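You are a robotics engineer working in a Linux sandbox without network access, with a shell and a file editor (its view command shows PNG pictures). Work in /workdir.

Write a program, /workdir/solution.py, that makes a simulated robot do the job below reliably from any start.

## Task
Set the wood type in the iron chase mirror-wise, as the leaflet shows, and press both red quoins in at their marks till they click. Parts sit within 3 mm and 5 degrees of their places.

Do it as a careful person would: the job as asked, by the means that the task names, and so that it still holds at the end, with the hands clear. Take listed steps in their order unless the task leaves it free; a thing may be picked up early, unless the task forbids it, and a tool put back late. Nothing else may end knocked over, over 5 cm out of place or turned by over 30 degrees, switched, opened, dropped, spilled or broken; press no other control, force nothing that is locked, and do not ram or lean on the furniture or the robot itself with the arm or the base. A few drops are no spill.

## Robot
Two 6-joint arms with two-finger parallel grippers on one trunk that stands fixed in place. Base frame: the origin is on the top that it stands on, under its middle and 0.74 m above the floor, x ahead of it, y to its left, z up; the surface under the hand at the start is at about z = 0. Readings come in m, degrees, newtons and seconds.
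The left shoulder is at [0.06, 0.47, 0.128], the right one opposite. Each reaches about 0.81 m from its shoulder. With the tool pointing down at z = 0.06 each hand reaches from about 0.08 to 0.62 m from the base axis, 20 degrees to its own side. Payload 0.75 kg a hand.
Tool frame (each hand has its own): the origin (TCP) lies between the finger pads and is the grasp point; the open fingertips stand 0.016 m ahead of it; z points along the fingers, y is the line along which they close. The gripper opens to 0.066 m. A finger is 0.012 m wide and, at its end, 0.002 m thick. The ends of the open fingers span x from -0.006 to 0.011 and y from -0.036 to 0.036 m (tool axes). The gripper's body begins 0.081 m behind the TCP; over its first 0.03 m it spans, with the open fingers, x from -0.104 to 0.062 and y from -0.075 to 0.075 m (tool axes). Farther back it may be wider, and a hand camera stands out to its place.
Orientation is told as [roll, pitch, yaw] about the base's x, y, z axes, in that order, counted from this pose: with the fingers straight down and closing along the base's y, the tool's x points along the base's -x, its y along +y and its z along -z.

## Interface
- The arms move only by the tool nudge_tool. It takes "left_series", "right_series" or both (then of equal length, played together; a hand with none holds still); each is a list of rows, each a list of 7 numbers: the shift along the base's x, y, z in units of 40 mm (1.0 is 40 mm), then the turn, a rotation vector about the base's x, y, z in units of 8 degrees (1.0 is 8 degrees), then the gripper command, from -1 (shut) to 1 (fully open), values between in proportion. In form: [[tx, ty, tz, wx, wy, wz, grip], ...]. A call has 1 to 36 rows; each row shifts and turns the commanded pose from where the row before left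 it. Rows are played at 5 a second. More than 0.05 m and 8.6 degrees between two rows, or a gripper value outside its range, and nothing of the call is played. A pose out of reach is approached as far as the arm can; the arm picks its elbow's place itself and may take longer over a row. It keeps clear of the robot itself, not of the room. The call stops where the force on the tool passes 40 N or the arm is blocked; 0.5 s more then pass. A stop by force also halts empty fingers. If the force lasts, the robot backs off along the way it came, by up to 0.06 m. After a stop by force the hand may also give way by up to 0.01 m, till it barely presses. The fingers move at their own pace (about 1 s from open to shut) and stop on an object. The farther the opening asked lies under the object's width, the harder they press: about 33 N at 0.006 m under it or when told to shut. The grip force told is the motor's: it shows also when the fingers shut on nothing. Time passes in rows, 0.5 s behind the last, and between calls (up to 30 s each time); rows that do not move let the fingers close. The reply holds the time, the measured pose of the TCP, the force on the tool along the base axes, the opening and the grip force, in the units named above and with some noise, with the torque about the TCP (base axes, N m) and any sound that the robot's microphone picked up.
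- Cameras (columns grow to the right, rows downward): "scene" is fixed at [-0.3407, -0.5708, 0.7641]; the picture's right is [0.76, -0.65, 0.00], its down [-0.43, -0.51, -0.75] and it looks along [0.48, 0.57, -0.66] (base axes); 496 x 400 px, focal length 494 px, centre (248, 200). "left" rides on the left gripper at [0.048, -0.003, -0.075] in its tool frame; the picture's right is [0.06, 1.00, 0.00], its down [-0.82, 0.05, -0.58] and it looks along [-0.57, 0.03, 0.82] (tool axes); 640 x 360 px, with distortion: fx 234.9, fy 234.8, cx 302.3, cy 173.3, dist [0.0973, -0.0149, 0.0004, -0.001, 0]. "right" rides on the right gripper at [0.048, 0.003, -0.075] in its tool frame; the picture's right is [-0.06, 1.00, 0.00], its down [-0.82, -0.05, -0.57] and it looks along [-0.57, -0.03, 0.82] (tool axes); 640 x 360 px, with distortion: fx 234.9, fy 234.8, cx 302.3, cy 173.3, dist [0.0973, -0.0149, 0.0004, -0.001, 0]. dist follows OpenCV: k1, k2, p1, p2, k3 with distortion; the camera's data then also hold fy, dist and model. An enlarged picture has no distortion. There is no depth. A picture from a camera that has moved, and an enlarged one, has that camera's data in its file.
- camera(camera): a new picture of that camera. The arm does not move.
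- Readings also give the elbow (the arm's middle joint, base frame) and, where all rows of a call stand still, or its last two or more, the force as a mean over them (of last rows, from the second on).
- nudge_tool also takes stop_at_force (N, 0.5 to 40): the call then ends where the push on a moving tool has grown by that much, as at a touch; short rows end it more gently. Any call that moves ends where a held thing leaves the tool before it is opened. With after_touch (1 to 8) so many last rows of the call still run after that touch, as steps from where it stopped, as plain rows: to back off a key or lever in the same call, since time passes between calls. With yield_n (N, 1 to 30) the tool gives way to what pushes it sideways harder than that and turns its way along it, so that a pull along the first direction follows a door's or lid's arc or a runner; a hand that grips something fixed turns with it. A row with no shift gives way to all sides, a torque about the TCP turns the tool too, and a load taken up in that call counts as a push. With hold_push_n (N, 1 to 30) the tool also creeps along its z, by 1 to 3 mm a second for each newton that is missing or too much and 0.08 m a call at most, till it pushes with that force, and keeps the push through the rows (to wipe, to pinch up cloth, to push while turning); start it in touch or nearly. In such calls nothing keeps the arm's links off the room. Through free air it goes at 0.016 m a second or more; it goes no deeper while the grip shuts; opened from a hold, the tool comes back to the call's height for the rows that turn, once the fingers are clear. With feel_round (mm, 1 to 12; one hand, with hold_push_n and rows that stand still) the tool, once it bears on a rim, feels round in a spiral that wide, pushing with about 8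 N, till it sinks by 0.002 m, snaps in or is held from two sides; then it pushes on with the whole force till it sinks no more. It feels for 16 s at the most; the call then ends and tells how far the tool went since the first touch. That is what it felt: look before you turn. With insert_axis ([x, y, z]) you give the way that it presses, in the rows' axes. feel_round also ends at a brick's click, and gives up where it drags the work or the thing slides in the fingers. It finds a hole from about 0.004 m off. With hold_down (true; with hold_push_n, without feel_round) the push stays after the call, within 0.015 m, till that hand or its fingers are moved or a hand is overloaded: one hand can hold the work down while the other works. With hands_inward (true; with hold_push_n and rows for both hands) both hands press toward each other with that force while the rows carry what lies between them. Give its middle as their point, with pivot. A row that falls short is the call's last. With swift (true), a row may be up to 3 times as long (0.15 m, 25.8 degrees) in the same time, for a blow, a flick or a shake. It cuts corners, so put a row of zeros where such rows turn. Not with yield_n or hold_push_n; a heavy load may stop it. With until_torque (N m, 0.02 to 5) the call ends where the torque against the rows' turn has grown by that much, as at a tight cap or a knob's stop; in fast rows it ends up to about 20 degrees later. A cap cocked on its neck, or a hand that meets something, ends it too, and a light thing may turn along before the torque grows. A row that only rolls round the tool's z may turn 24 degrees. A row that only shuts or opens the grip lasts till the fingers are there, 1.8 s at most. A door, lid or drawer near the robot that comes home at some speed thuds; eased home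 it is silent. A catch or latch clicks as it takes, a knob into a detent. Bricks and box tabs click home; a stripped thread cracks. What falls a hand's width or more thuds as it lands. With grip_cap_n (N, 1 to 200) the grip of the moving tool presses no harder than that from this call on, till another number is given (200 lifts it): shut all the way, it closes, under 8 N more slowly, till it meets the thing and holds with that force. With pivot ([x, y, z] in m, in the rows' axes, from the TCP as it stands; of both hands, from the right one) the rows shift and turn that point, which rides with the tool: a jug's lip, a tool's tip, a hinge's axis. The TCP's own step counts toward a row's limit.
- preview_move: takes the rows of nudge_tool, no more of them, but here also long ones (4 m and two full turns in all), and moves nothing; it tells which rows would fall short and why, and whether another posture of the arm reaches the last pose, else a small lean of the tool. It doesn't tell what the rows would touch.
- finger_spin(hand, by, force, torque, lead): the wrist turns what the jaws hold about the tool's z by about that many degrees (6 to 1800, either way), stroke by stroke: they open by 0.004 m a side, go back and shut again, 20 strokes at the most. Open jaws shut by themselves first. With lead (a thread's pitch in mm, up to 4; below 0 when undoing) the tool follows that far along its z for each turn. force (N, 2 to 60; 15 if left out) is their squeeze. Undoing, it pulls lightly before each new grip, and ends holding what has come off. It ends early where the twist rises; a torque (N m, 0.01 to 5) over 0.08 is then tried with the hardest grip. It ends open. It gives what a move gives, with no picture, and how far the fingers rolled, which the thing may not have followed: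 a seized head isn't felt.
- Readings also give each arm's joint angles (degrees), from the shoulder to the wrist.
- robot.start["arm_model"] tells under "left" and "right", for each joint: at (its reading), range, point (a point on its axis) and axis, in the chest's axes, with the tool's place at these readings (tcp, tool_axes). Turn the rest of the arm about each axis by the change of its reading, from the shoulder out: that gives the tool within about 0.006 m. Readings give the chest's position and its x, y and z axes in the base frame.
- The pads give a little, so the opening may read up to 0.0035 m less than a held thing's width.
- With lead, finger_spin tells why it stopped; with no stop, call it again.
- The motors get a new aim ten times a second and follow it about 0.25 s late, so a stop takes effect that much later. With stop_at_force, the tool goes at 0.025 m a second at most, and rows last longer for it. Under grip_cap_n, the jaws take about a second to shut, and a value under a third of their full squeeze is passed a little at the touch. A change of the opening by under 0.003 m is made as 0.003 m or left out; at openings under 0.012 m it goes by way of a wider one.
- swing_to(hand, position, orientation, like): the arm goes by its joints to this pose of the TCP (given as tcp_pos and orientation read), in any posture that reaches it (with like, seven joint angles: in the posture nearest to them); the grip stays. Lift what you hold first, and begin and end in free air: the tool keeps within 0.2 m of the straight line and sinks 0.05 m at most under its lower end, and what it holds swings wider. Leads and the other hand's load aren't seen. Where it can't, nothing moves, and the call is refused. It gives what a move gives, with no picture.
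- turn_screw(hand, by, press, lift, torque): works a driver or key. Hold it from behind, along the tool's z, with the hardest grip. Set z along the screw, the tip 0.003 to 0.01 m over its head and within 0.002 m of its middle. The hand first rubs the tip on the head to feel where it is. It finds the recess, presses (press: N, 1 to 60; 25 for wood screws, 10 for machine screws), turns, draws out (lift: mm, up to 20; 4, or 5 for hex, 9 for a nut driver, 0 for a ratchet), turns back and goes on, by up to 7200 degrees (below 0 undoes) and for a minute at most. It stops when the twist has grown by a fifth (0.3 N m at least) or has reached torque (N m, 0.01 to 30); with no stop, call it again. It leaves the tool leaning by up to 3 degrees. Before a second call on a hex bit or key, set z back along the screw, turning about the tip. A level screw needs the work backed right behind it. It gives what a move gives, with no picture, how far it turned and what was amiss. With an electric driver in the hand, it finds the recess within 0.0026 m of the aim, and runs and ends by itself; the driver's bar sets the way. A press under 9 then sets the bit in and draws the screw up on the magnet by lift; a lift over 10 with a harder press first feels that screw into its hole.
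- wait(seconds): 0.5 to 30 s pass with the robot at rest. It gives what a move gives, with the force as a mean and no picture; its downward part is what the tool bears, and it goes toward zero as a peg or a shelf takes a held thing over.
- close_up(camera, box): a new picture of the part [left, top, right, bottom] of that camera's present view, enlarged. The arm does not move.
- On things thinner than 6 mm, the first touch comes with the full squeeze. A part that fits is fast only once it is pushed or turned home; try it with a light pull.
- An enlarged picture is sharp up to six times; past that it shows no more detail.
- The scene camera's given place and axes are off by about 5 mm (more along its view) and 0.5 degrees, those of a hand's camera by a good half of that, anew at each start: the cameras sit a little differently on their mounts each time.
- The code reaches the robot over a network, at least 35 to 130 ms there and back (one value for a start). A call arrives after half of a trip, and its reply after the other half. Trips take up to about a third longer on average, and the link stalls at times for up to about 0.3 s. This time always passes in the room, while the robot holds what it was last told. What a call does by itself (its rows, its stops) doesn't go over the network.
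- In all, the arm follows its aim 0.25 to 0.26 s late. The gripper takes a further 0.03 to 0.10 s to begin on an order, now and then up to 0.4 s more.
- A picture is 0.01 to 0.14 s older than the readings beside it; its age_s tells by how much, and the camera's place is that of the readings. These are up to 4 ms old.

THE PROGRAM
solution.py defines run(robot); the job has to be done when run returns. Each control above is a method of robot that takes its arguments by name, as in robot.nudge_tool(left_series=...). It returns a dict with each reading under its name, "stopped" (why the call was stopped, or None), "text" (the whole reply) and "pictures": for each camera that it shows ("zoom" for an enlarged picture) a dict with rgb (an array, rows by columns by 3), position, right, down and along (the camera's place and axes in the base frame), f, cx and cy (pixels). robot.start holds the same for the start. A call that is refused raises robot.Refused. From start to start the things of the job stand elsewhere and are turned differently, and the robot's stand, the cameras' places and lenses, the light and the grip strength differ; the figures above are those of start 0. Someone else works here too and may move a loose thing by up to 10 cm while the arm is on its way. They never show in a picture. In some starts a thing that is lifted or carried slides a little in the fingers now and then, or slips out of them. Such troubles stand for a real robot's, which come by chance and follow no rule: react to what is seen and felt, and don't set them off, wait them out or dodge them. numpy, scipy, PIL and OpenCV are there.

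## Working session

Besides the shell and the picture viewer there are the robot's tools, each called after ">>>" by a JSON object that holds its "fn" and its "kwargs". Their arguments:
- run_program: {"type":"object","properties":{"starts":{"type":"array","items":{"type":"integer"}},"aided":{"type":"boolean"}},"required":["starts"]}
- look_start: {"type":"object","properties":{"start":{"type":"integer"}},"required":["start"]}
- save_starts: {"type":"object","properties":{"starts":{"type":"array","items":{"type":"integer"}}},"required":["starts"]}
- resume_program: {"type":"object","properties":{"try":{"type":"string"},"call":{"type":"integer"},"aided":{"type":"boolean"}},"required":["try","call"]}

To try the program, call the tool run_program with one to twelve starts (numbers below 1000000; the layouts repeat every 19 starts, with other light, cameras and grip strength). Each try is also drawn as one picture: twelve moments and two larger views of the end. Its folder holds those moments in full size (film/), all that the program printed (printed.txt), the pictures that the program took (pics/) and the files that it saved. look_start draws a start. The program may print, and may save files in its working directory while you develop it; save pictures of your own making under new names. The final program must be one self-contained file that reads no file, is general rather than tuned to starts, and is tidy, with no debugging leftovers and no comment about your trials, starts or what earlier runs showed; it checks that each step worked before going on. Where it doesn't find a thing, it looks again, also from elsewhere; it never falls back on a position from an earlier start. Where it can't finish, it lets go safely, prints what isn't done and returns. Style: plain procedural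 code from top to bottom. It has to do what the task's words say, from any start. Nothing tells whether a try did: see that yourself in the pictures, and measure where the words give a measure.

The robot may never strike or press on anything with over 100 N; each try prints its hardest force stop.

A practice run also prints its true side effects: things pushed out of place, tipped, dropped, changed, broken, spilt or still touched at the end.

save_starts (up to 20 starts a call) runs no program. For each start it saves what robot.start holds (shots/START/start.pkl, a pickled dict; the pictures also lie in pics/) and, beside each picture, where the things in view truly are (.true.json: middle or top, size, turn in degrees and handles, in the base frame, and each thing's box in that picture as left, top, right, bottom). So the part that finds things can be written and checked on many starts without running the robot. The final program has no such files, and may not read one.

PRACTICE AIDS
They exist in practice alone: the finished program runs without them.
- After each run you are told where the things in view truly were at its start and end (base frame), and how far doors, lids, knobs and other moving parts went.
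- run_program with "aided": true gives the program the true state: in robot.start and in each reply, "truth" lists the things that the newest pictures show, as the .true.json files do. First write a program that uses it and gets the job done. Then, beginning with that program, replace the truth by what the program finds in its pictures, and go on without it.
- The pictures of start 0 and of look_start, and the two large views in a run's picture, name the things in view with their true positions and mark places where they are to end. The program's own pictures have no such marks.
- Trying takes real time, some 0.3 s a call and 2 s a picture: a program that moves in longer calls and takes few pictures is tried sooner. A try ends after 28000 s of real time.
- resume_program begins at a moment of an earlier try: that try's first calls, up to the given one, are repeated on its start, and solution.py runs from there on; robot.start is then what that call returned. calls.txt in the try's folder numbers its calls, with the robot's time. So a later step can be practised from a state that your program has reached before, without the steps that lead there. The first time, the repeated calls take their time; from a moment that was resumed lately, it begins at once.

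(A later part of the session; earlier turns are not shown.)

>>> {"fn": "run_program", "kwargs": {"starts": [5001,5002,5003,5004,5005,5006,5007,5008,5009,5010,5011,5012]}}

```text
start 5001: the program ran to its end; ended at 1278 s after 696 calls; force stops 0; side effects: none; picture: runs/046_start5001/film.png
truly, at the start (base frame, m): letter p block middle [0.118, -0.015, 0.012], turned -54.0 degrees; letter o block middle [0.428, 0.399, 0.012], turned 123.0 degrees; letter t block middle [0.465, -0.147, 0.012], turned 57.0 degrees; letter s block middle [0.065, 0.125, 0.012], turned 108.0 degrees; wide spacer middle [0.46, 0.136, 0.008], turned -43.0 degrees; ampersand block middle [0.238, -0.27, 0.012], turned -114.0 degrees; thin reglet middle [0.281, 0.341, 0.008], turned 180.0 degrees; letter p block middle [0.26, 0.246, 0.012], turned 31.0 degrees; letter r block middle [0.464, -0.281, 0.012], turned -45.0 degrees; letter i block middle [0.392, 0.229, 0.012], turned 163.0 degrees; letter n block middle [0.27, -0.183, 0.012], turned -63.0 degrees; letter t block middle [0.315, 0.392, 0.012], turned -26.0 degrees; letter s block middle [0.161, -0.091, 0.012], turned 13.0 degrees; narrow spacer middle [0.135, 0.081, 0.008], turned -140.0 degrees; thick reglet middle [0.36, -0.261, 0.008], turned -83.0 degrees; wedge quoin middle [0.411, 0.053, 0.008], turned -64.0 degrees
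truly, at the end (base frame, m): letter p block middle [0.325, -0.072, 0.024], turned -90.0 degrees; letter o block middle [0.325, -0.042, 0.024], turned 90.0 degrees; letter t block middle [0.325, -0.014, 0.024], turned -90.0 degrees; letter s block middle [0.274, 0.057, 0.024], turned -90.0 degrees; wide spacer middle [0.325, 0.037, 0.02], turned -90.0 degrees; ampersand block middle [0.325, 0.068, 0.024], turned -90.0 degrees; thin reglet middle [0.3, 0.0, 0.02], turned 90.0 degrees; letter p block middle [0.274, -0.072, 0.024], turned -90.0 degrees; letter r block middle [0.274, -0.043, 0.024], turned -90.0 degrees; letter i block middle [0.274, -0.021, 0.024], turned 90.0 degrees; letter n block middle [0.274, 0.002, 0.024], turned -90.0 degrees; letter t block middle [0.274, 0.031, 0.024], turned -90.0 degrees; letter s block middle [0.325, 0.011, 0.024], turned -90.0 degrees; narrow spacer middle [0.274, 0.078, 0.02], turned -90.0 degrees; thick reglet middle [0.247, 0.0, 0.02], turned -90.0 degrees; wedge quoin middle [0.232, 0.045, 0.023], turned 90.0 degrees
The forme is set, and both quoins have clicked home.

start 5002: the program ran to its end; ended at 1322 s after 707 calls; force stops 0; side effects: none; picture: runs/046_start5002/film.png
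truly, at the start (base frame, m): letter p block middle [0.223, -0.188, 0.012], turned 102.0 degrees; letter o block middle [0.253, 0.351, 0.012], turned 111.0 degrees; letter t block middle [0.369, -0.101, 0.012], turned -67.0 degrees; letter s block middle [0.061, 0.271, 0.012], turned 98.0 degrees; wide spacer middle [0.232, 0.272, 0.008], turned 72.0 degrees; ampersand block middle [0.418, 0.11, 0.012], turned -18.0 degrees; thin reglet middle [0.38, 0.316, 0.008], turned -93.0 degrees; letter p block middle [0.244, 0.536, 0.012], turned 77.0 degrees; letter r block middle [0.124, -0.024, 0.012], turned -13.0 degrees; letter i block middle [0.456, 0.244, 0.012], turned -125.0 degrees; letter n block middle [0.449, -0.059, 0.012], turned 56.0 degrees; letter t block middle [0.148, 0.115, 0.012], turned -70.0 degrees; letter s block middle [0.133, -0.175, 0.012], turned -33.0 degrees; narrow spacer middle [0.334, 0.381, 0.008], turned 20.0 degrees; thick reglet middle [0.458, -0.222, 0.008], turned 44.0 degrees; wedge quoin middle [0.455, 0.175, 0.008], turned -154.0 degrees
truly, at the end (base frame, m): letter p block middle [0.325, -0.022, 0.024], turned -90.0 degrees; letter o block middle [0.325, 0.008, 0.024], turned 90.0 degrees; letter t block middle [0.325, 0.036, 0.024], turned -90.0 degrees; letter s block middle [0.274, 0.107, 0.024], turned -90.0 degrees; wide spacer middle [0.325, 0.088, 0.02], turned 90.0 degrees; ampersand block middle [0.325, 0.118, 0.024], turned -90.0 degrees; thin reglet middle [0.3, 0.05, 0.02], turned -90.0 degrees; letter p block middle [0.274, -0.022, 0.024], turned -90.0 degrees; letter r block middle [0.274, 0.007, 0.024], turned -90.0 degrees; letter i block middle [0.274, 0.028, 0.024], turned -90.0 degrees; letter n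 block middle [0.274, 0.052, 0.024], turned -90.0 degrees; letter t block middle [0.274, 0.081, 0.024], turned -90.0 degrees; letter s block middle [0.325, 0.062, 0.024], turned -90.0 degrees; narrow spacer middle [0.274, 0.128, 0.02], turned -90.0 degrees; thick reglet middle [0.247, 0.05, 0.02], turned 90.0 degrees; wedge quoin middle [0.232, 0.005, 0.023], turned 90.0 degrees
The forme is set, and both quoins have clicked home.

start 5003: the program ran to its end; ended at 1370 s after 688 calls; force stops 0; side effects: none; picture: runs/046_start5003/film.png
truly, at the start (base frame, m): letter p block middle [0.458, -0.266, 0.012], turned -179.0 degrees; letter o block middle [0.176, 0.303, 0.012], turned -3.0 degrees; letter t block middle [0.252, -0.237, 0.012], turned -179.0 degrees; letter s block middle [0.446, 0.303, 0.012], turned 95.0 degrees; wide spacer middle [0.413, 0.37, 0.008], turned -107.0 degrees; ampersand block middle [0.069, -0.199, 0.012], turned -66.0 degrees; thin reglet middle [0.428, 0.182, 0.008], turned 63.0 degrees; letter p block middle [0.109, -0.092, 0.012], turned 138.0 degrees; letter r block middle [0.451, -0.346, 0.012], turned -142.0 degrees; letter i block middle [0.365, 0.298, 0.012], turned 78.0 degrees; letter n block middle [0.165, -0.266, 0.012], turned 104.0 degrees; letter t block middle [0.096, 0.257, 0.012], turned 26.0 degrees; letter s block middle [0.163, -0.175, 0.012], turned 61.0 degrees; narrow spacer middle [0.319, 0.369, 0.008], turned -131.0 degrees; thick reglet middle [0.338, -0.294, 0.008], turned -76.0 degrees; wedge quoin middle [0.433, -0.048, 0.008], turned -132.0 degrees
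truly, at the end (base frame, m): letter p block middle [0.325, -0.122, 0.024], turned -90.0 degrees; letter o block middle [0.325, -0.092, 0.024], turned -90.0 degrees; letter t block middle [0.325, -0.064, 0.024], turned -90.0 degrees; letter s block middle [0.274, 0.007, 0.024], turned -90.0 degrees; wide spacer middle [0.325, -0.013, 0.02], turned 90.0 degrees; ampersand block middle [0.325, 0.018, 0.024], turned -90.0 degrees; thin reglet middle [0.3, -0.05, 0.02], turned 90.0 degrees; letter p block middle [0.274, -0.122, 0.024], turned -90.0 degrees; letter r block middle [0.274, -0.093, 0.024], turned -90.0 degrees; letter i block middle [0.274, -0.071, 0.024], turned 90.0 degrees; letter n block middle [0.274, -0.048, 0.024], turned -90.0 degrees; letter t block middle [0.274, -0.019, 0.024], turned -90.0 degrees; letter s block middle [0.325, -0.039, 0.024], turned -90.0 degrees; narrow spacer middle [0.274, 0.028, 0.02], turned -90.0 degrees; thick reglet middle [0.247, -0.05, 0.02], turned 90.0 degrees; wedge quoin middle [0.232, -0.005, 0.023], turned -90.0 degrees
The forme is set, and both quoins have clicked home.

start 5004: the program ran to its end; ended at 1386 s after 742 calls; force stops 0; side effects: none; picture: runs/046_start5004/film.png
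truly, at the start (base frame, m): letter p block middle [0.06, -0.328, 0.012], turned -147.0 degrees; letter o block middle [0.33, 0.422, 0.012], turned 82.0 degrees; letter t block middle [0.085, -0.223, 0.012], turned 150.0 degrees; letter s block middle [0.336, 0.201, 0.012], turned -8.0 degrees; wide spacer middle [0.464, -0.028, 0.008], turned -72.0 degrees; ampersand block middle [0.122, -0.143, 0.012], turned 111.0 degrees; thin reglet middle [0.396, 0.339, 0.008], turned -92.0 degrees; letter r block middle [0.48, -0.199, 0.012], turned 143.0 degrees; letter i block middle [0.158, 0.014, 0.012], turned 3.0 degrees; letter n block middle [0.362, -0.237, 0.012], turned -4.0 degrees; letter t block middle [0.445, 0.237, 0.012], turned 148.0 degrees; letter s block middle [0.258, -0.256, 0.012], turned 171.0 degrees; narrow spacer middle [0.241, 0.247, 0.008], turned -70.0 degrees; thick reglet middle [0.36, -0.318, 0.008], turned -3.0 degrees; wedge quoin middle [0.494, 0.097, 0.008], turned 75.0 degrees; wedge quoin middle [0.401, -0.028, 0.008], turned -179.0 degrees
truly, at the end (base frame, m): letter p block middle [0.325, -0.072, 0.024], turned -90.0 degrees; letter o block middle [0.325, -0.042, 0.024], turned -90.0 degrees; letter t block middle [0.274, 0.031, 0.024], turned -90.0 degrees; letter s block middle [0.325, 0.012, 0.024], turned -90.0 degrees; wide spacer middle [0.325, 0.038, 0.02], turned -90.0 degrees; ampersand block middle [0.325, 0.068, 0.024], turned -90.0 degrees; thin reglet middle [0.3, 0.0, 0.02], turned 90.0 degrees; letter p block middle [0.274, -0.072, 0.024], turned -90.0 degrees; letter r block middle [0.274, -0.043, 0.024], turned -90.0 degrees; letter i block middle [0.274, -0.021, 0.024], turned -90.0 degrees; letter n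 block middle [0.274, 0.002, 0.024], turned -90.0 degrees; letter t block middle [0.325, -0.014, 0.024], turned -90.0 degrees; letter s block middle [0.274, 0.057, 0.024], turned -90.0 degrees; narrow spacer middle [0.274, 0.078, 0.02], turned -90.0 degrees; thick reglet middle [0.247, 0.0, 0.02], turned 90.0 degrees; wedge quoin middle [0.232, 0.045, 0.023], turned 90.0 degrees
The forme is set, and both quoins have clicked home.

start 5005: the program ran to its end; ended at 1329 s after 701 calls; force stops 1, the hardest at 40 N; side effects: none; picture: runs/046_start5005/film.png
truly, at the start (base frame, m): letter p block middle [0.268, -0.215, 0.012], turned 152.0 degrees; letter o block middle [0.328, 0.3, 0.012], turned 130.0 degrees; letter t block middle [0.384, -0.184, 0.012], turned -60.0 degrees; letter s block middle [0.158, 0.315, 0.012], turned -119.0 degrees; wide spacer middle [0.032, 0.276, 0.008], turned -137.0 degrees; ampersand block middle [0.111, -0.129, 0.012], turned 51.0 degrees; thin reglet middle [0.185, 0.215, 0.008], turned -17.0 degrees; letter p block middle [0.458, 0.118, 0.012], turned -16.0 degrees; letter r block middle [0.107, -0.223, 0.012], turned -137.0 degrees; letter i block middle [0.317, 0.202, 0.012], turned -82.0 degrees; letter n block middle [0.461, -0.22, 0.012], turned -104.0 degrees; letter t block middle [0.22, 0.382, 0.012], turned -86.0 degrees; letter s block middle [0.388, -0.276, 0.012], turned 159.0 degrees; narrow spacer middle [0.392, 0.191, 0.008], turned -87.0 degrees; thick reglet middle [0.473, -0.013, 0.008], turned 95.0 degrees; wedge quoin middle [0.393, 0.116, 0.008], turned -86.0 degrees
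truly, at the end (base frame, m): letter p block middle [0.325, -0.072, 0.024], turned -90.0 degrees; letter o block middle [0.325, -0.042, 0.024], turned -90.0 degrees; letter t block middle [0.325, -0.014, 0.024], turned -90.0 degrees; letter s block middle [0.274, 0.057, 0.024], turned -90.0 degrees; wide spacer middle [0.325, 0.038, 0.02], turned 90.0 degrees; ampersand block middle [0.325, 0.068, 0.024], turned -90.0 degrees; thin reglet middle [0.3, 0.001, 0.02], turned -90.0 degrees; letter p block middle [0.274, -0.072, 0.024], turned -90.0 degrees; letter r block middle [0.274, -0.043, 0.024], turned -90.0 degrees; letter i block middle [0.274, -0.021, 0.024], turned 90.0 degrees; letter n block middle [0.274, 0.002, 0.024], turned -90.0 degrees; letter t block middle [0.274, 0.031, 0.024], turned -90.0 degrees; letter s block middle [0.325, 0.011, 0.024], turned -90.0 degrees; narrow spacer middle [0.274, 0.078, 0.02], turned 90.0 degrees; thick reglet middle [0.247, 0.0, 0.02], turned 90.0 degrees; wedge quoin middle [0.232, 0.045, 0.023], turned 90.0 degrees
The forme is set, and both quoins have clicked home.

start 5006: the program ran to its end; ended at 1422 s after 757 calls; force stops 0; side effects: none; picture: runs/046_start5006/film.png
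truly, at the start (base frame, m): letter p block middle [0.47, -0.204, 0.012], turned 119.0 degrees; letter o block middle [0.132, -0.094, 0.012], turned 89.0 degrees; letter t block middle [0.197, -0.422, 0.012], turned 80.0 degrees; letter s block middle [0.341, 0.128, 0.012], turned -98.0 degrees; wide spacer middle [0.228, 0.226, 0.008], turned -39.0 degrees; ampersand block middle [0.128, -0.219, 0.012], turned 158.0 degrees; thin reglet middle [0.324, 0.172, 0.008], turned -175.0 degrees; letter p block middle [0.201, 0.094, 0.012], turned 128.0 degrees; letter r block middle [0.333, -0.306, 0.012], turned 85.0 degrees; letter i block middle [0.103, 0.335, 0.012], turned -25.0 degrees; letter n block middle [0.217, -0.311, 0.012], turned 9.0 degrees; letter t block middle [0.488, 0.134, 0.012], turned -24.0 degrees; letter s block middle [0.047, -0.256, 0.012], turned 150.0 degrees; narrow spacer middle [0.279, 0.341, 0.008], turned -28.0 degrees; thick reglet middle [0.439, -0.417, 0.008], turned -18.0 degrees; wedge quoin middle [0.482, -0.113, 0.008], turned 102.0 degrees
truly, at the end (base frame, m): letter p block middle [0.325, -0.172, 0.024], turned -90.0 degrees; letter o block middle [0.325, -0.142, 0.024], turned 90.0 degrees; letter t block middle [0.274, -0.069, 0.024], turned -90.0 degrees; letter s block middle [0.325, -0.089, 0.024], turned -90.0 degrees; wide spacer middle [0.325, -0.063, 0.02], turned -90.0 degrees; ampersand block middle [0.325, -0.032, 0.024], turned -90.0 degrees; thin reglet middle [0.3, -0.1, 0.02], turned -90.0 degrees; letter p block middle [0.274, -0.172, 0.024], turned -90.0 degrees; letter r block middle [0.274, -0.143, 0.024], turned -90.0 degrees; letter i block middle [0.274, -0.121, 0.024], turned -90.0 degrees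; letter n block middle [0.274, -0.098, 0.024], turned -90.0 degrees; letter t block middle [0.325, -0.114, 0.024], turned -90.0 degrees; letter s block middle [0.274, -0.043, 0.024], turned -90.0 degrees; narrow spacer middle [0.274, -0.022, 0.02], turned -90.0 degrees; thick reglet middle [0.247, -0.1, 0.02], turned 90.0 degrees; wedge quoin middle [0.232, -0.055, 0.023], turned 90.0 degrees
The forme is set, and both quoins have clicked home.

start 5007: the program ran to its end; ended at 1270 s after 675 calls; force stops 0; side effects: none; picture: runs/046_start5007/film.png
truly, at the start (base frame, m): letter p block middle [0.324, -0.28, 0.012], turned -153.0 degrees; letter o block middle [0.165, -0.068, 0.012], turned -50.0 degrees; letter t block middle [0.435, -0.332, 0.012], turned -107.0 degrees; letter s block middle [0.265, 0.248, 0.012], turned -113.0 degrees; wide spacer middle [0.125, 0.212, 0.008], turned -64.0 degrees; ampersand block middle [0.145, -0.135, 0.012], turned 16.0 degrees; thin reglet middle [0.363, 0.327, 0.008], turned 81.0 degrees; letter p block middle [0.149, 0.332, 0.012], turned 146.0 degrees; letter r block middle [0.023, -0.147, 0.012], turned 0.0 degrees; letter i block middle [0.157, 0.001, 0.012], turned -32.0 degrees; letter n block middle [0.445, 0.033, 0.012], turned -52.0 degrees; letter t block middle [0.42, 0.286, 0.012], turned -155.0 degrees; letter s block middle [0.057, -0.325, 0.012], turned -44.0 degrees; narrow spacer middle [0.259, 0.387, 0.008], turned -9.0 degrees; thick reglet middle [0.396, -0.165, 0.008], turned -162.0 degrees; wedge quoin middle [0.381, 0.159, 0.008], turned -99.0 degrees
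truly, at the end (base frame, m): letter p block middle [0.325, -0.072, 0.024], turned -90.0 degrees; letter o block middle [0.325, -0.043, 0.024], turned -90.0 degrees; letter t block middle [0.274, 0.031, 0.024], turned -90.0 degrees; letter s block middle [0.325, 0.011, 0.024], turned -90.0 degrees; wide spacer middle [0.325, 0.037, 0.02], turned -90.0 degrees; ampersand block middle [0.325, 0.068, 0.024], turned -90.0 degrees; thin reglet middle [0.3, 0.0, 0.02], turned -90.0 degrees; letter p block middle [0.274, -0.072, 0.024], turned -90.0 degrees; letter r block middle [0.274, -0.043, 0.024], turned -90.0 degrees; letter i block middle [0.274, -0.022, 0.024], turned -90.0 degrees; letter n block middle [0.274, 0.002, 0.024], turned -90.0 degrees; letter t block middle [0.325, -0.014, 0.024], turned -90.0 degrees; letter s block middle [0.274, 0.057, 0.024], turned -90.0 degrees; narrow spacer middle [0.274, 0.078, 0.02], turned -90.0 degrees; thick reglet middle [0.247, 0.0, 0.02], turned -90.0 degrees; wedge quoin middle [0.232, -0.045, 0.023], turned 90.0 degrees
The forme is set, and both quoins have clicked home.

start 5008: the program ran to its end; ended at 1441 s after 848 calls; force stops 0; side effects: none; picture: runs/046_start5008/film.png
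truly, at the start (base frame, m): letter p block middle [0.079, -0.274, 0.012], turned -81.0 degrees; letter o block middle [0.361, 0.14, 0.012], turned 6.0 degrees; letter t block middle [0.313, -0.296, 0.012], turned -27.0 degrees; letter s block middle [0.434, 0.073, 0.012], turned 49.0 degrees; wide spacer middle [0.079, -0.031, 0.008], turned -152.0 degrees; ampersand block middle [0.374, -0.386, 0.012], turned 105.0 degrees; thin reglet middle [0.156, 0.276, 0.008], turned -42.0 degrees; letter p block middle [0.23, 0.073, 0.012], turned -52.0 degrees; letter r block middle [0.151, -0.192, 0.012], turned 7.0 degrees; letter i block middle [0.081, -0.112, 0.012], turned 155.0 degrees; letter n block middle [0.441, -0.366, 0.012], turned -7.0 degrees; letter t block middle [0.255, 0.156, 0.012], turned 115.0 degrees; letter s block middle [0.384, -0.281, 0.012], turned -153.0 degrees; narrow spacer middle [0.082, 0.053, 0.008], turned -31.0 degrees; thick reglet middle [0.555, -0.39, 0.008], turned -71.0 degrees; wedge quoin middle [0.44, -0.119, 0.008], turned 131.0 degrees
truly, at the end (base frame, m): letter p block middle [0.274, -0.172, 0.024], turned -90.0 degrees; letter o block middle [0.325, -0.142, 0.024], turned -90.0 degrees; letter t block middle [0.325, -0.114, 0.024], turned -90.0 degrees; letter s block middle [0.325, -0.088, 0.024], turned -90.0 degrees; wide spacer middle [0.325, -0.062, 0.02], turned 90.0 degrees; ampersand block middle [0.325, -0.032, 0.024], turned -90.0 degrees; thin reglet middle [0.3, -0.1, 0.02], turned -90.0 degrees; letter p block middle [0.325, -0.172, 0.024], turned -90.0 degrees; letter r block middle [0.274, -0.143, 0.024], turned -90.0 degrees; letter i block middle [0.274, -0.121, 0.024], turned -90.0 degrees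; letter n block middle [0.274, -0.098, 0.024], turned -90.0 degrees; letter t block middle [0.274, -0.069, 0.024], turned -90.0 degrees; letter s block middle [0.274, -0.043, 0.024], turned -90.0 degrees; narrow spacer middle [0.274, -0.022, 0.02], turned -90.0 degrees; thick reglet middle [0.247, -0.1, 0.02], turned 90.0 degrees; wedge quoin middle [0.232, -0.055, 0.023], turned 90.0 degrees
The forme is set, and both quoins have clicked home.

start 5009: the program ran to its end; ended at 1440 s after 777 calls; force stops 0; side effects: none; picture: runs/046_start5009/film.png
truly, at the start (base frame, m): letter p block middle [0.273, -0.315, 0.012], turned -15.0 degrees; letter o block middle [0.434, 0.303, 0.012], turned 132.0 degrees; letter t block middle [0.411, -0.386, 0.012], turned -51.0 degrees; letter s block middle [0.263, 0.196, 0.012], turned 146.0 degrees; wide spacer middle [0.208, 0.252, 0.008], turned 11.0 degrees; ampersand block middle [0.1, -0.104, 0.012], turned -147.0 degrees; thin reglet middle [0.399, 0.214, 0.008], turned 29.0 degrees; letter p block middle [0.192, 0.102, 0.012], turned -142.0 degrees; letter r block middle [0.351, -0.311, 0.012], turned 116.0 degrees; letter i block middle [0.252, 0.107, 0.012], turned -172.0 degrees; letter n block middle [0.195, -0.296, 0.012], turned 120.0 degrees; letter t block middle [0.344, 0.094, 0.012], turned -92.0 degrees; letter s block middle [0.12, -0.348, 0.012], turned -28.0 degrees; narrow spacer middle [0.128, 0.052, 0.008], turned 10.0 degrees; thick reglet middle [0.48, -0.33, 0.008], turned 179.0 degrees; wedge quoin middle [0.405, 0.058, 0.008], turned 64.0 degrees
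truly, at the end (base frame, m): letter p block middle [0.325, -0.172, 0.024], turned -90.0 degrees; letter o block middle [0.325, -0.142, 0.024], turned 90.0 degrees; letter t block middle [0.274, -0.069, 0.024], turned -90.0 degrees; letter s block middle [0.325, -0.088, 0.024], turned -90.0 degrees; wide spacer middle [0.325, -0.062, 0.02], turned 90.0 degrees; ampersand block middle [0.325, -0.032, 0.024], turned -90.0 degrees; thin reglet middle [0.3, -0.1, 0.02], turned -90.0 degrees; letter p block middle [0.274, -0.172, 0.024], turned -90.0 degrees; letter r block middle [0.274, -0.143, 0.024], turned -90.0 degrees; letter i block middle [0.274, -0.121, 0.024], turned -90.0 degrees; letter n block middle [0.274, -0.098, 0.024], turned -90.0 degrees; letter t block middle [0.325, -0.114, 0.024], turned -90.0 degrees; letter s block middle [0.274, -0.043, 0.024], turned -90.0 degrees; narrow spacer middle [0.274, -0.022, 0.02], turned 90.0 degrees; thick reglet middle [0.247, -0.1, 0.02], turned -90.0 degrees; wedge quoin middle [0.232, -0.145, 0.023], turned 90.0 degrees
The forme is set, and both quoins have clicked home.

start 5010: the program ran to its end; ended at 1285 s after 671 calls; force stops 0; side effects: none; picture: runs/046_start5010/film.png
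truly, at the start (base frame, m): letter p block middle [0.272, -0.323, 0.012], turned 4.0 degrees; letter o block middle [0.289, 0.399, 0.012], turned -164.0 degrees; letter t block middle [0.189, -0.184, 0.012], turned 108.0 degrees; letter s block middle [0.316, 0.327, 0.012], turned -59.0 degrees; wide spacer middle [0.37, 0.481, 0.008], turned -93.0 degrees; ampersand block middle [0.138, 0.043, 0.012], turned 108.0 degrees; thin reglet middle [0.093, 0.261, 0.008], turned -16.0 degrees; letter p block middle [0.137, 0.148, 0.012], turned 33.0 degrees; letter r block middle [0.123, -0.069, 0.012], turned -177.0 degrees; letter i block middle [0.208, 0.189, 0.012], turned -174.0 degrees; letter n block middle [0.312, -0.162, 0.012], turned -78.0 degrees; letter t block middle [0.035, 0.165, 0.012], turned 146.0 degrees; letter s block middle [0.169, -0.243, 0.012], turned 12.0 degrees; narrow spacer middle [0.43, 0.076, 0.008], turned 46.0 degrees; thick reglet middle [0.405, -0.303, 0.008], turned -159.0 degrees; wedge quoin middle [0.39, 0.178, 0.008], turned 36.0 degrees
truly, at the end (base frame, m): letter p block middle [0.325, -0.072, 0.024], turned -90.0 degrees; letter o block middle [0.325, -0.042, 0.024], turned -90.0 degrees; letter t block middle [0.325, -0.014, 0.024], turned -90.0 degrees; letter s block middle [0.274, 0.057, 0.024], turned -90.0 degrees; wide spacer middle [0.325, 0.038, 0.02], turned 90.0 degrees; ampersand block middle [0.325, 0.068, 0.024], turned -90.0 degrees; thin reglet middle [0.3, 0.0, 0.02], turned 90.0 degrees; letter p block middle [0.274, -0.072, 0.024], turned -90.0 degrees; letter r block middle [0.274, -0.043, 0.024], turned -90.0 degrees; letter i block middle [0.274, -0.022, 0.024], turned -90.0 degrees; letter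 n block middle [0.274, 0.002, 0.024], turned -90.0 degrees; letter t block middle [0.274, 0.031, 0.024], turned -90.0 degrees; letter s block middle [0.325, 0.012, 0.024], turned -90.0 degrees; narrow spacer middle [0.274, 0.078, 0.02], turned -90.0 degrees; thick reglet middle [0.247, 0.0, 0.02], turned -90.0 degrees; wedge quoin middle [0.232, 0.045, 0.023], turned 90.0 degrees
The forme is set, and both quoins have clicked home.

start 5011: the program ran to its end; ended at 1414 s after 745 calls; force stops 0; side effects: none; picture: runs/046_start5011/film.png
truly, at the start (base frame, m): letter p block middle [0.143, 0.045, 0.012], turned -65.0 degrees; letter o block middle [0.042, 0.316, 0.012], turned 98.0 degrees; letter t block middle [0.257, -0.184, 0.012], turned -66.0 degrees; letter s block middle [0.386, 0.161, 0.012], turned 174.0 degrees; wide spacer middle [0.4, 0.399, 0.008], turned -10.0 degrees; ampersand block middle [0.136, -0.127, 0.012], turned 65.0 degrees; thin reglet middle [0.184, 0.335, 0.008], turned -131.0 degrees; letter p block middle [0.538, 0.256, 0.012], turned 152.0 degrees; letter r block middle [0.213, -0.274, 0.012], turned -143.0 degrees; letter i block middle [0.447, 0.21, 0.012], turned 61.0 degrees; letter n block middle [0.469, 0.033, 0.012], turned -4.0 degrees; letter t block middle [0.068, 0.091, 0.012], turned 146.0 degrees; letter s block middle [0.477, -0.378, 0.012], turned 81.0 degrees; narrow spacer middle [0.214, 0.212, 0.008], turned 32.0 degrees; thick reglet middle [0.384, -0.202, 0.008], turned -140.0 degrees; wedge quoin middle [0.388, 0.038, 0.008], turned -64.0 degrees
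truly, at the end (base frame, m): letter p block middle [0.325, -0.072, 0.024], turned -90.0 degrees; letter o block middle [0.325, -0.043, 0.024], turned -90.0 degrees; letter t block middle [0.325, -0.014, 0.024], turned -90.0 degrees; letter s block middle [0.325, 0.011, 0.024], turned -90.0 degrees; wide spacer middle [0.325, 0.037, 0.02], turned 90.0 degrees; ampersand block middle [0.325, 0.068, 0.024], turned -90.0 degrees; thin reglet middle [0.3, 0.0, 0.02], turned -90.0 degrees; letter p block middle [0.274, -0.072, 0.024], turned -90.0 degrees; letter r block middle [0.274, -0.043, 0.024], turned -90.0 degrees; letter i block middle [0.274, -0.021, 0.024], turned 90.0 degrees; letter n block middle [0.274, 0.002, 0.024], turned -90.0 degrees; letter t block middle [0.274, 0.031, 0.024], turned -90.0 degrees; letter s block middle [0.274, 0.057, 0.024], turned -90.0 degrees; narrow spacer middle [0.274, 0.078, 0.02], turned -90.0 degrees; thick reglet middle [0.247, 0.0, 0.02], turned -90.0 degrees; wedge quoin middle [0.232, -0.045, 0.023], turned 90.0 degrees
The forme is set, and both quoins have clicked home.

start 5012: the program ran to its end; ended at 1506 s after 837 calls; force stops 0; side effects: none; picture: runs/046_start5012/film.png
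truly, at the start (base frame, m): letter p block middle [0.071, -0.18, 0.012], turned 129.0 degrees; letter o block middle [0.351, 0.273, 0.012], turned 78.0 degrees; letter t block middle [0.381, -0.367, 0.012], turned 39.0 degrees; letter s block middle [0.057, 0.093, 0.012], turned -63.0 degrees; wide spacer middle [0.003, -0.107, 0.008], turned -127.0 degrees; ampersand block middle [0.293, -0.364, 0.012], turned 18.0 degrees; thin reglet middle [0.221, 0.157, 0.008], turned -1.0 degrees; letter p block middle [0.23, 0.279, 0.012], turned -24.0 degrees; letter r block middle [0.136, -0.355, 0.012], turned -78.0 degrees; letter i block middle [0.167, 0.091, 0.012], turned -21.0 degrees; letter n block middle [0.418, -0.506, 0.012], turned -56.0 degrees; letter t block middle [0.125, 0.249, 0.012], turned -114.0 degrees; letter s block middle [0.362, -0.304, 0.012], turned -78.0 degrees; narrow spacer middle [0.198, 0.21, 0.008], turned -57.0 degrees; thick reglet middle [0.37, -0.433, 0.008], turned 3.0 degrees; wedge quoin middle [0.404, -0.067, 0.008], turned -47.0 degrees
truly, at the end (base frame, m): letter p block middle [0.275, -0.222, 0.024], turned -90.0 degrees; letter o block middle [0.275, -0.192, 0.024], turned 90.0 degrees; letter t block middle [0.275, -0.164, 0.024], turned -90.0 degrees; letter s block middle [0.224, -0.093, 0.024], turned -90.0 degrees; wide spacer middle [0.275, -0.112, 0.02], turned 90.0 degrees; ampersand block middle [0.275, -0.082, 0.024], turned -90.0 degrees; thin reglet middle [0.25, -0.15, 0.02], turned -90.0 degrees; letter p block middle [0.224, -0.222, 0.024], turned -90.0 degrees; letter r block middle [0.224, -0.193, 0.024], turned -90.0 degrees; letter i block middle [0.224, -0.172, 0.024], turned 90.0 degrees;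 letter n block middle [0.224, -0.148, 0.024], turned -90.0 degrees; letter t block middle [0.224, -0.119, 0.024], turned -90.0 degrees; letter s block middle [0.275, -0.138, 0.024], turned -90.0 degrees; narrow spacer middle [0.224, -0.072, 0.02], turned -90.0 degrees; thick reglet middle [0.197, -0.15, 0.02], turned 90.0 degrees; wedge quoin middle [0.182, -0.105, 0.023], turned 90.0 degrees
The forme is set, and both quoins have clicked home.
```

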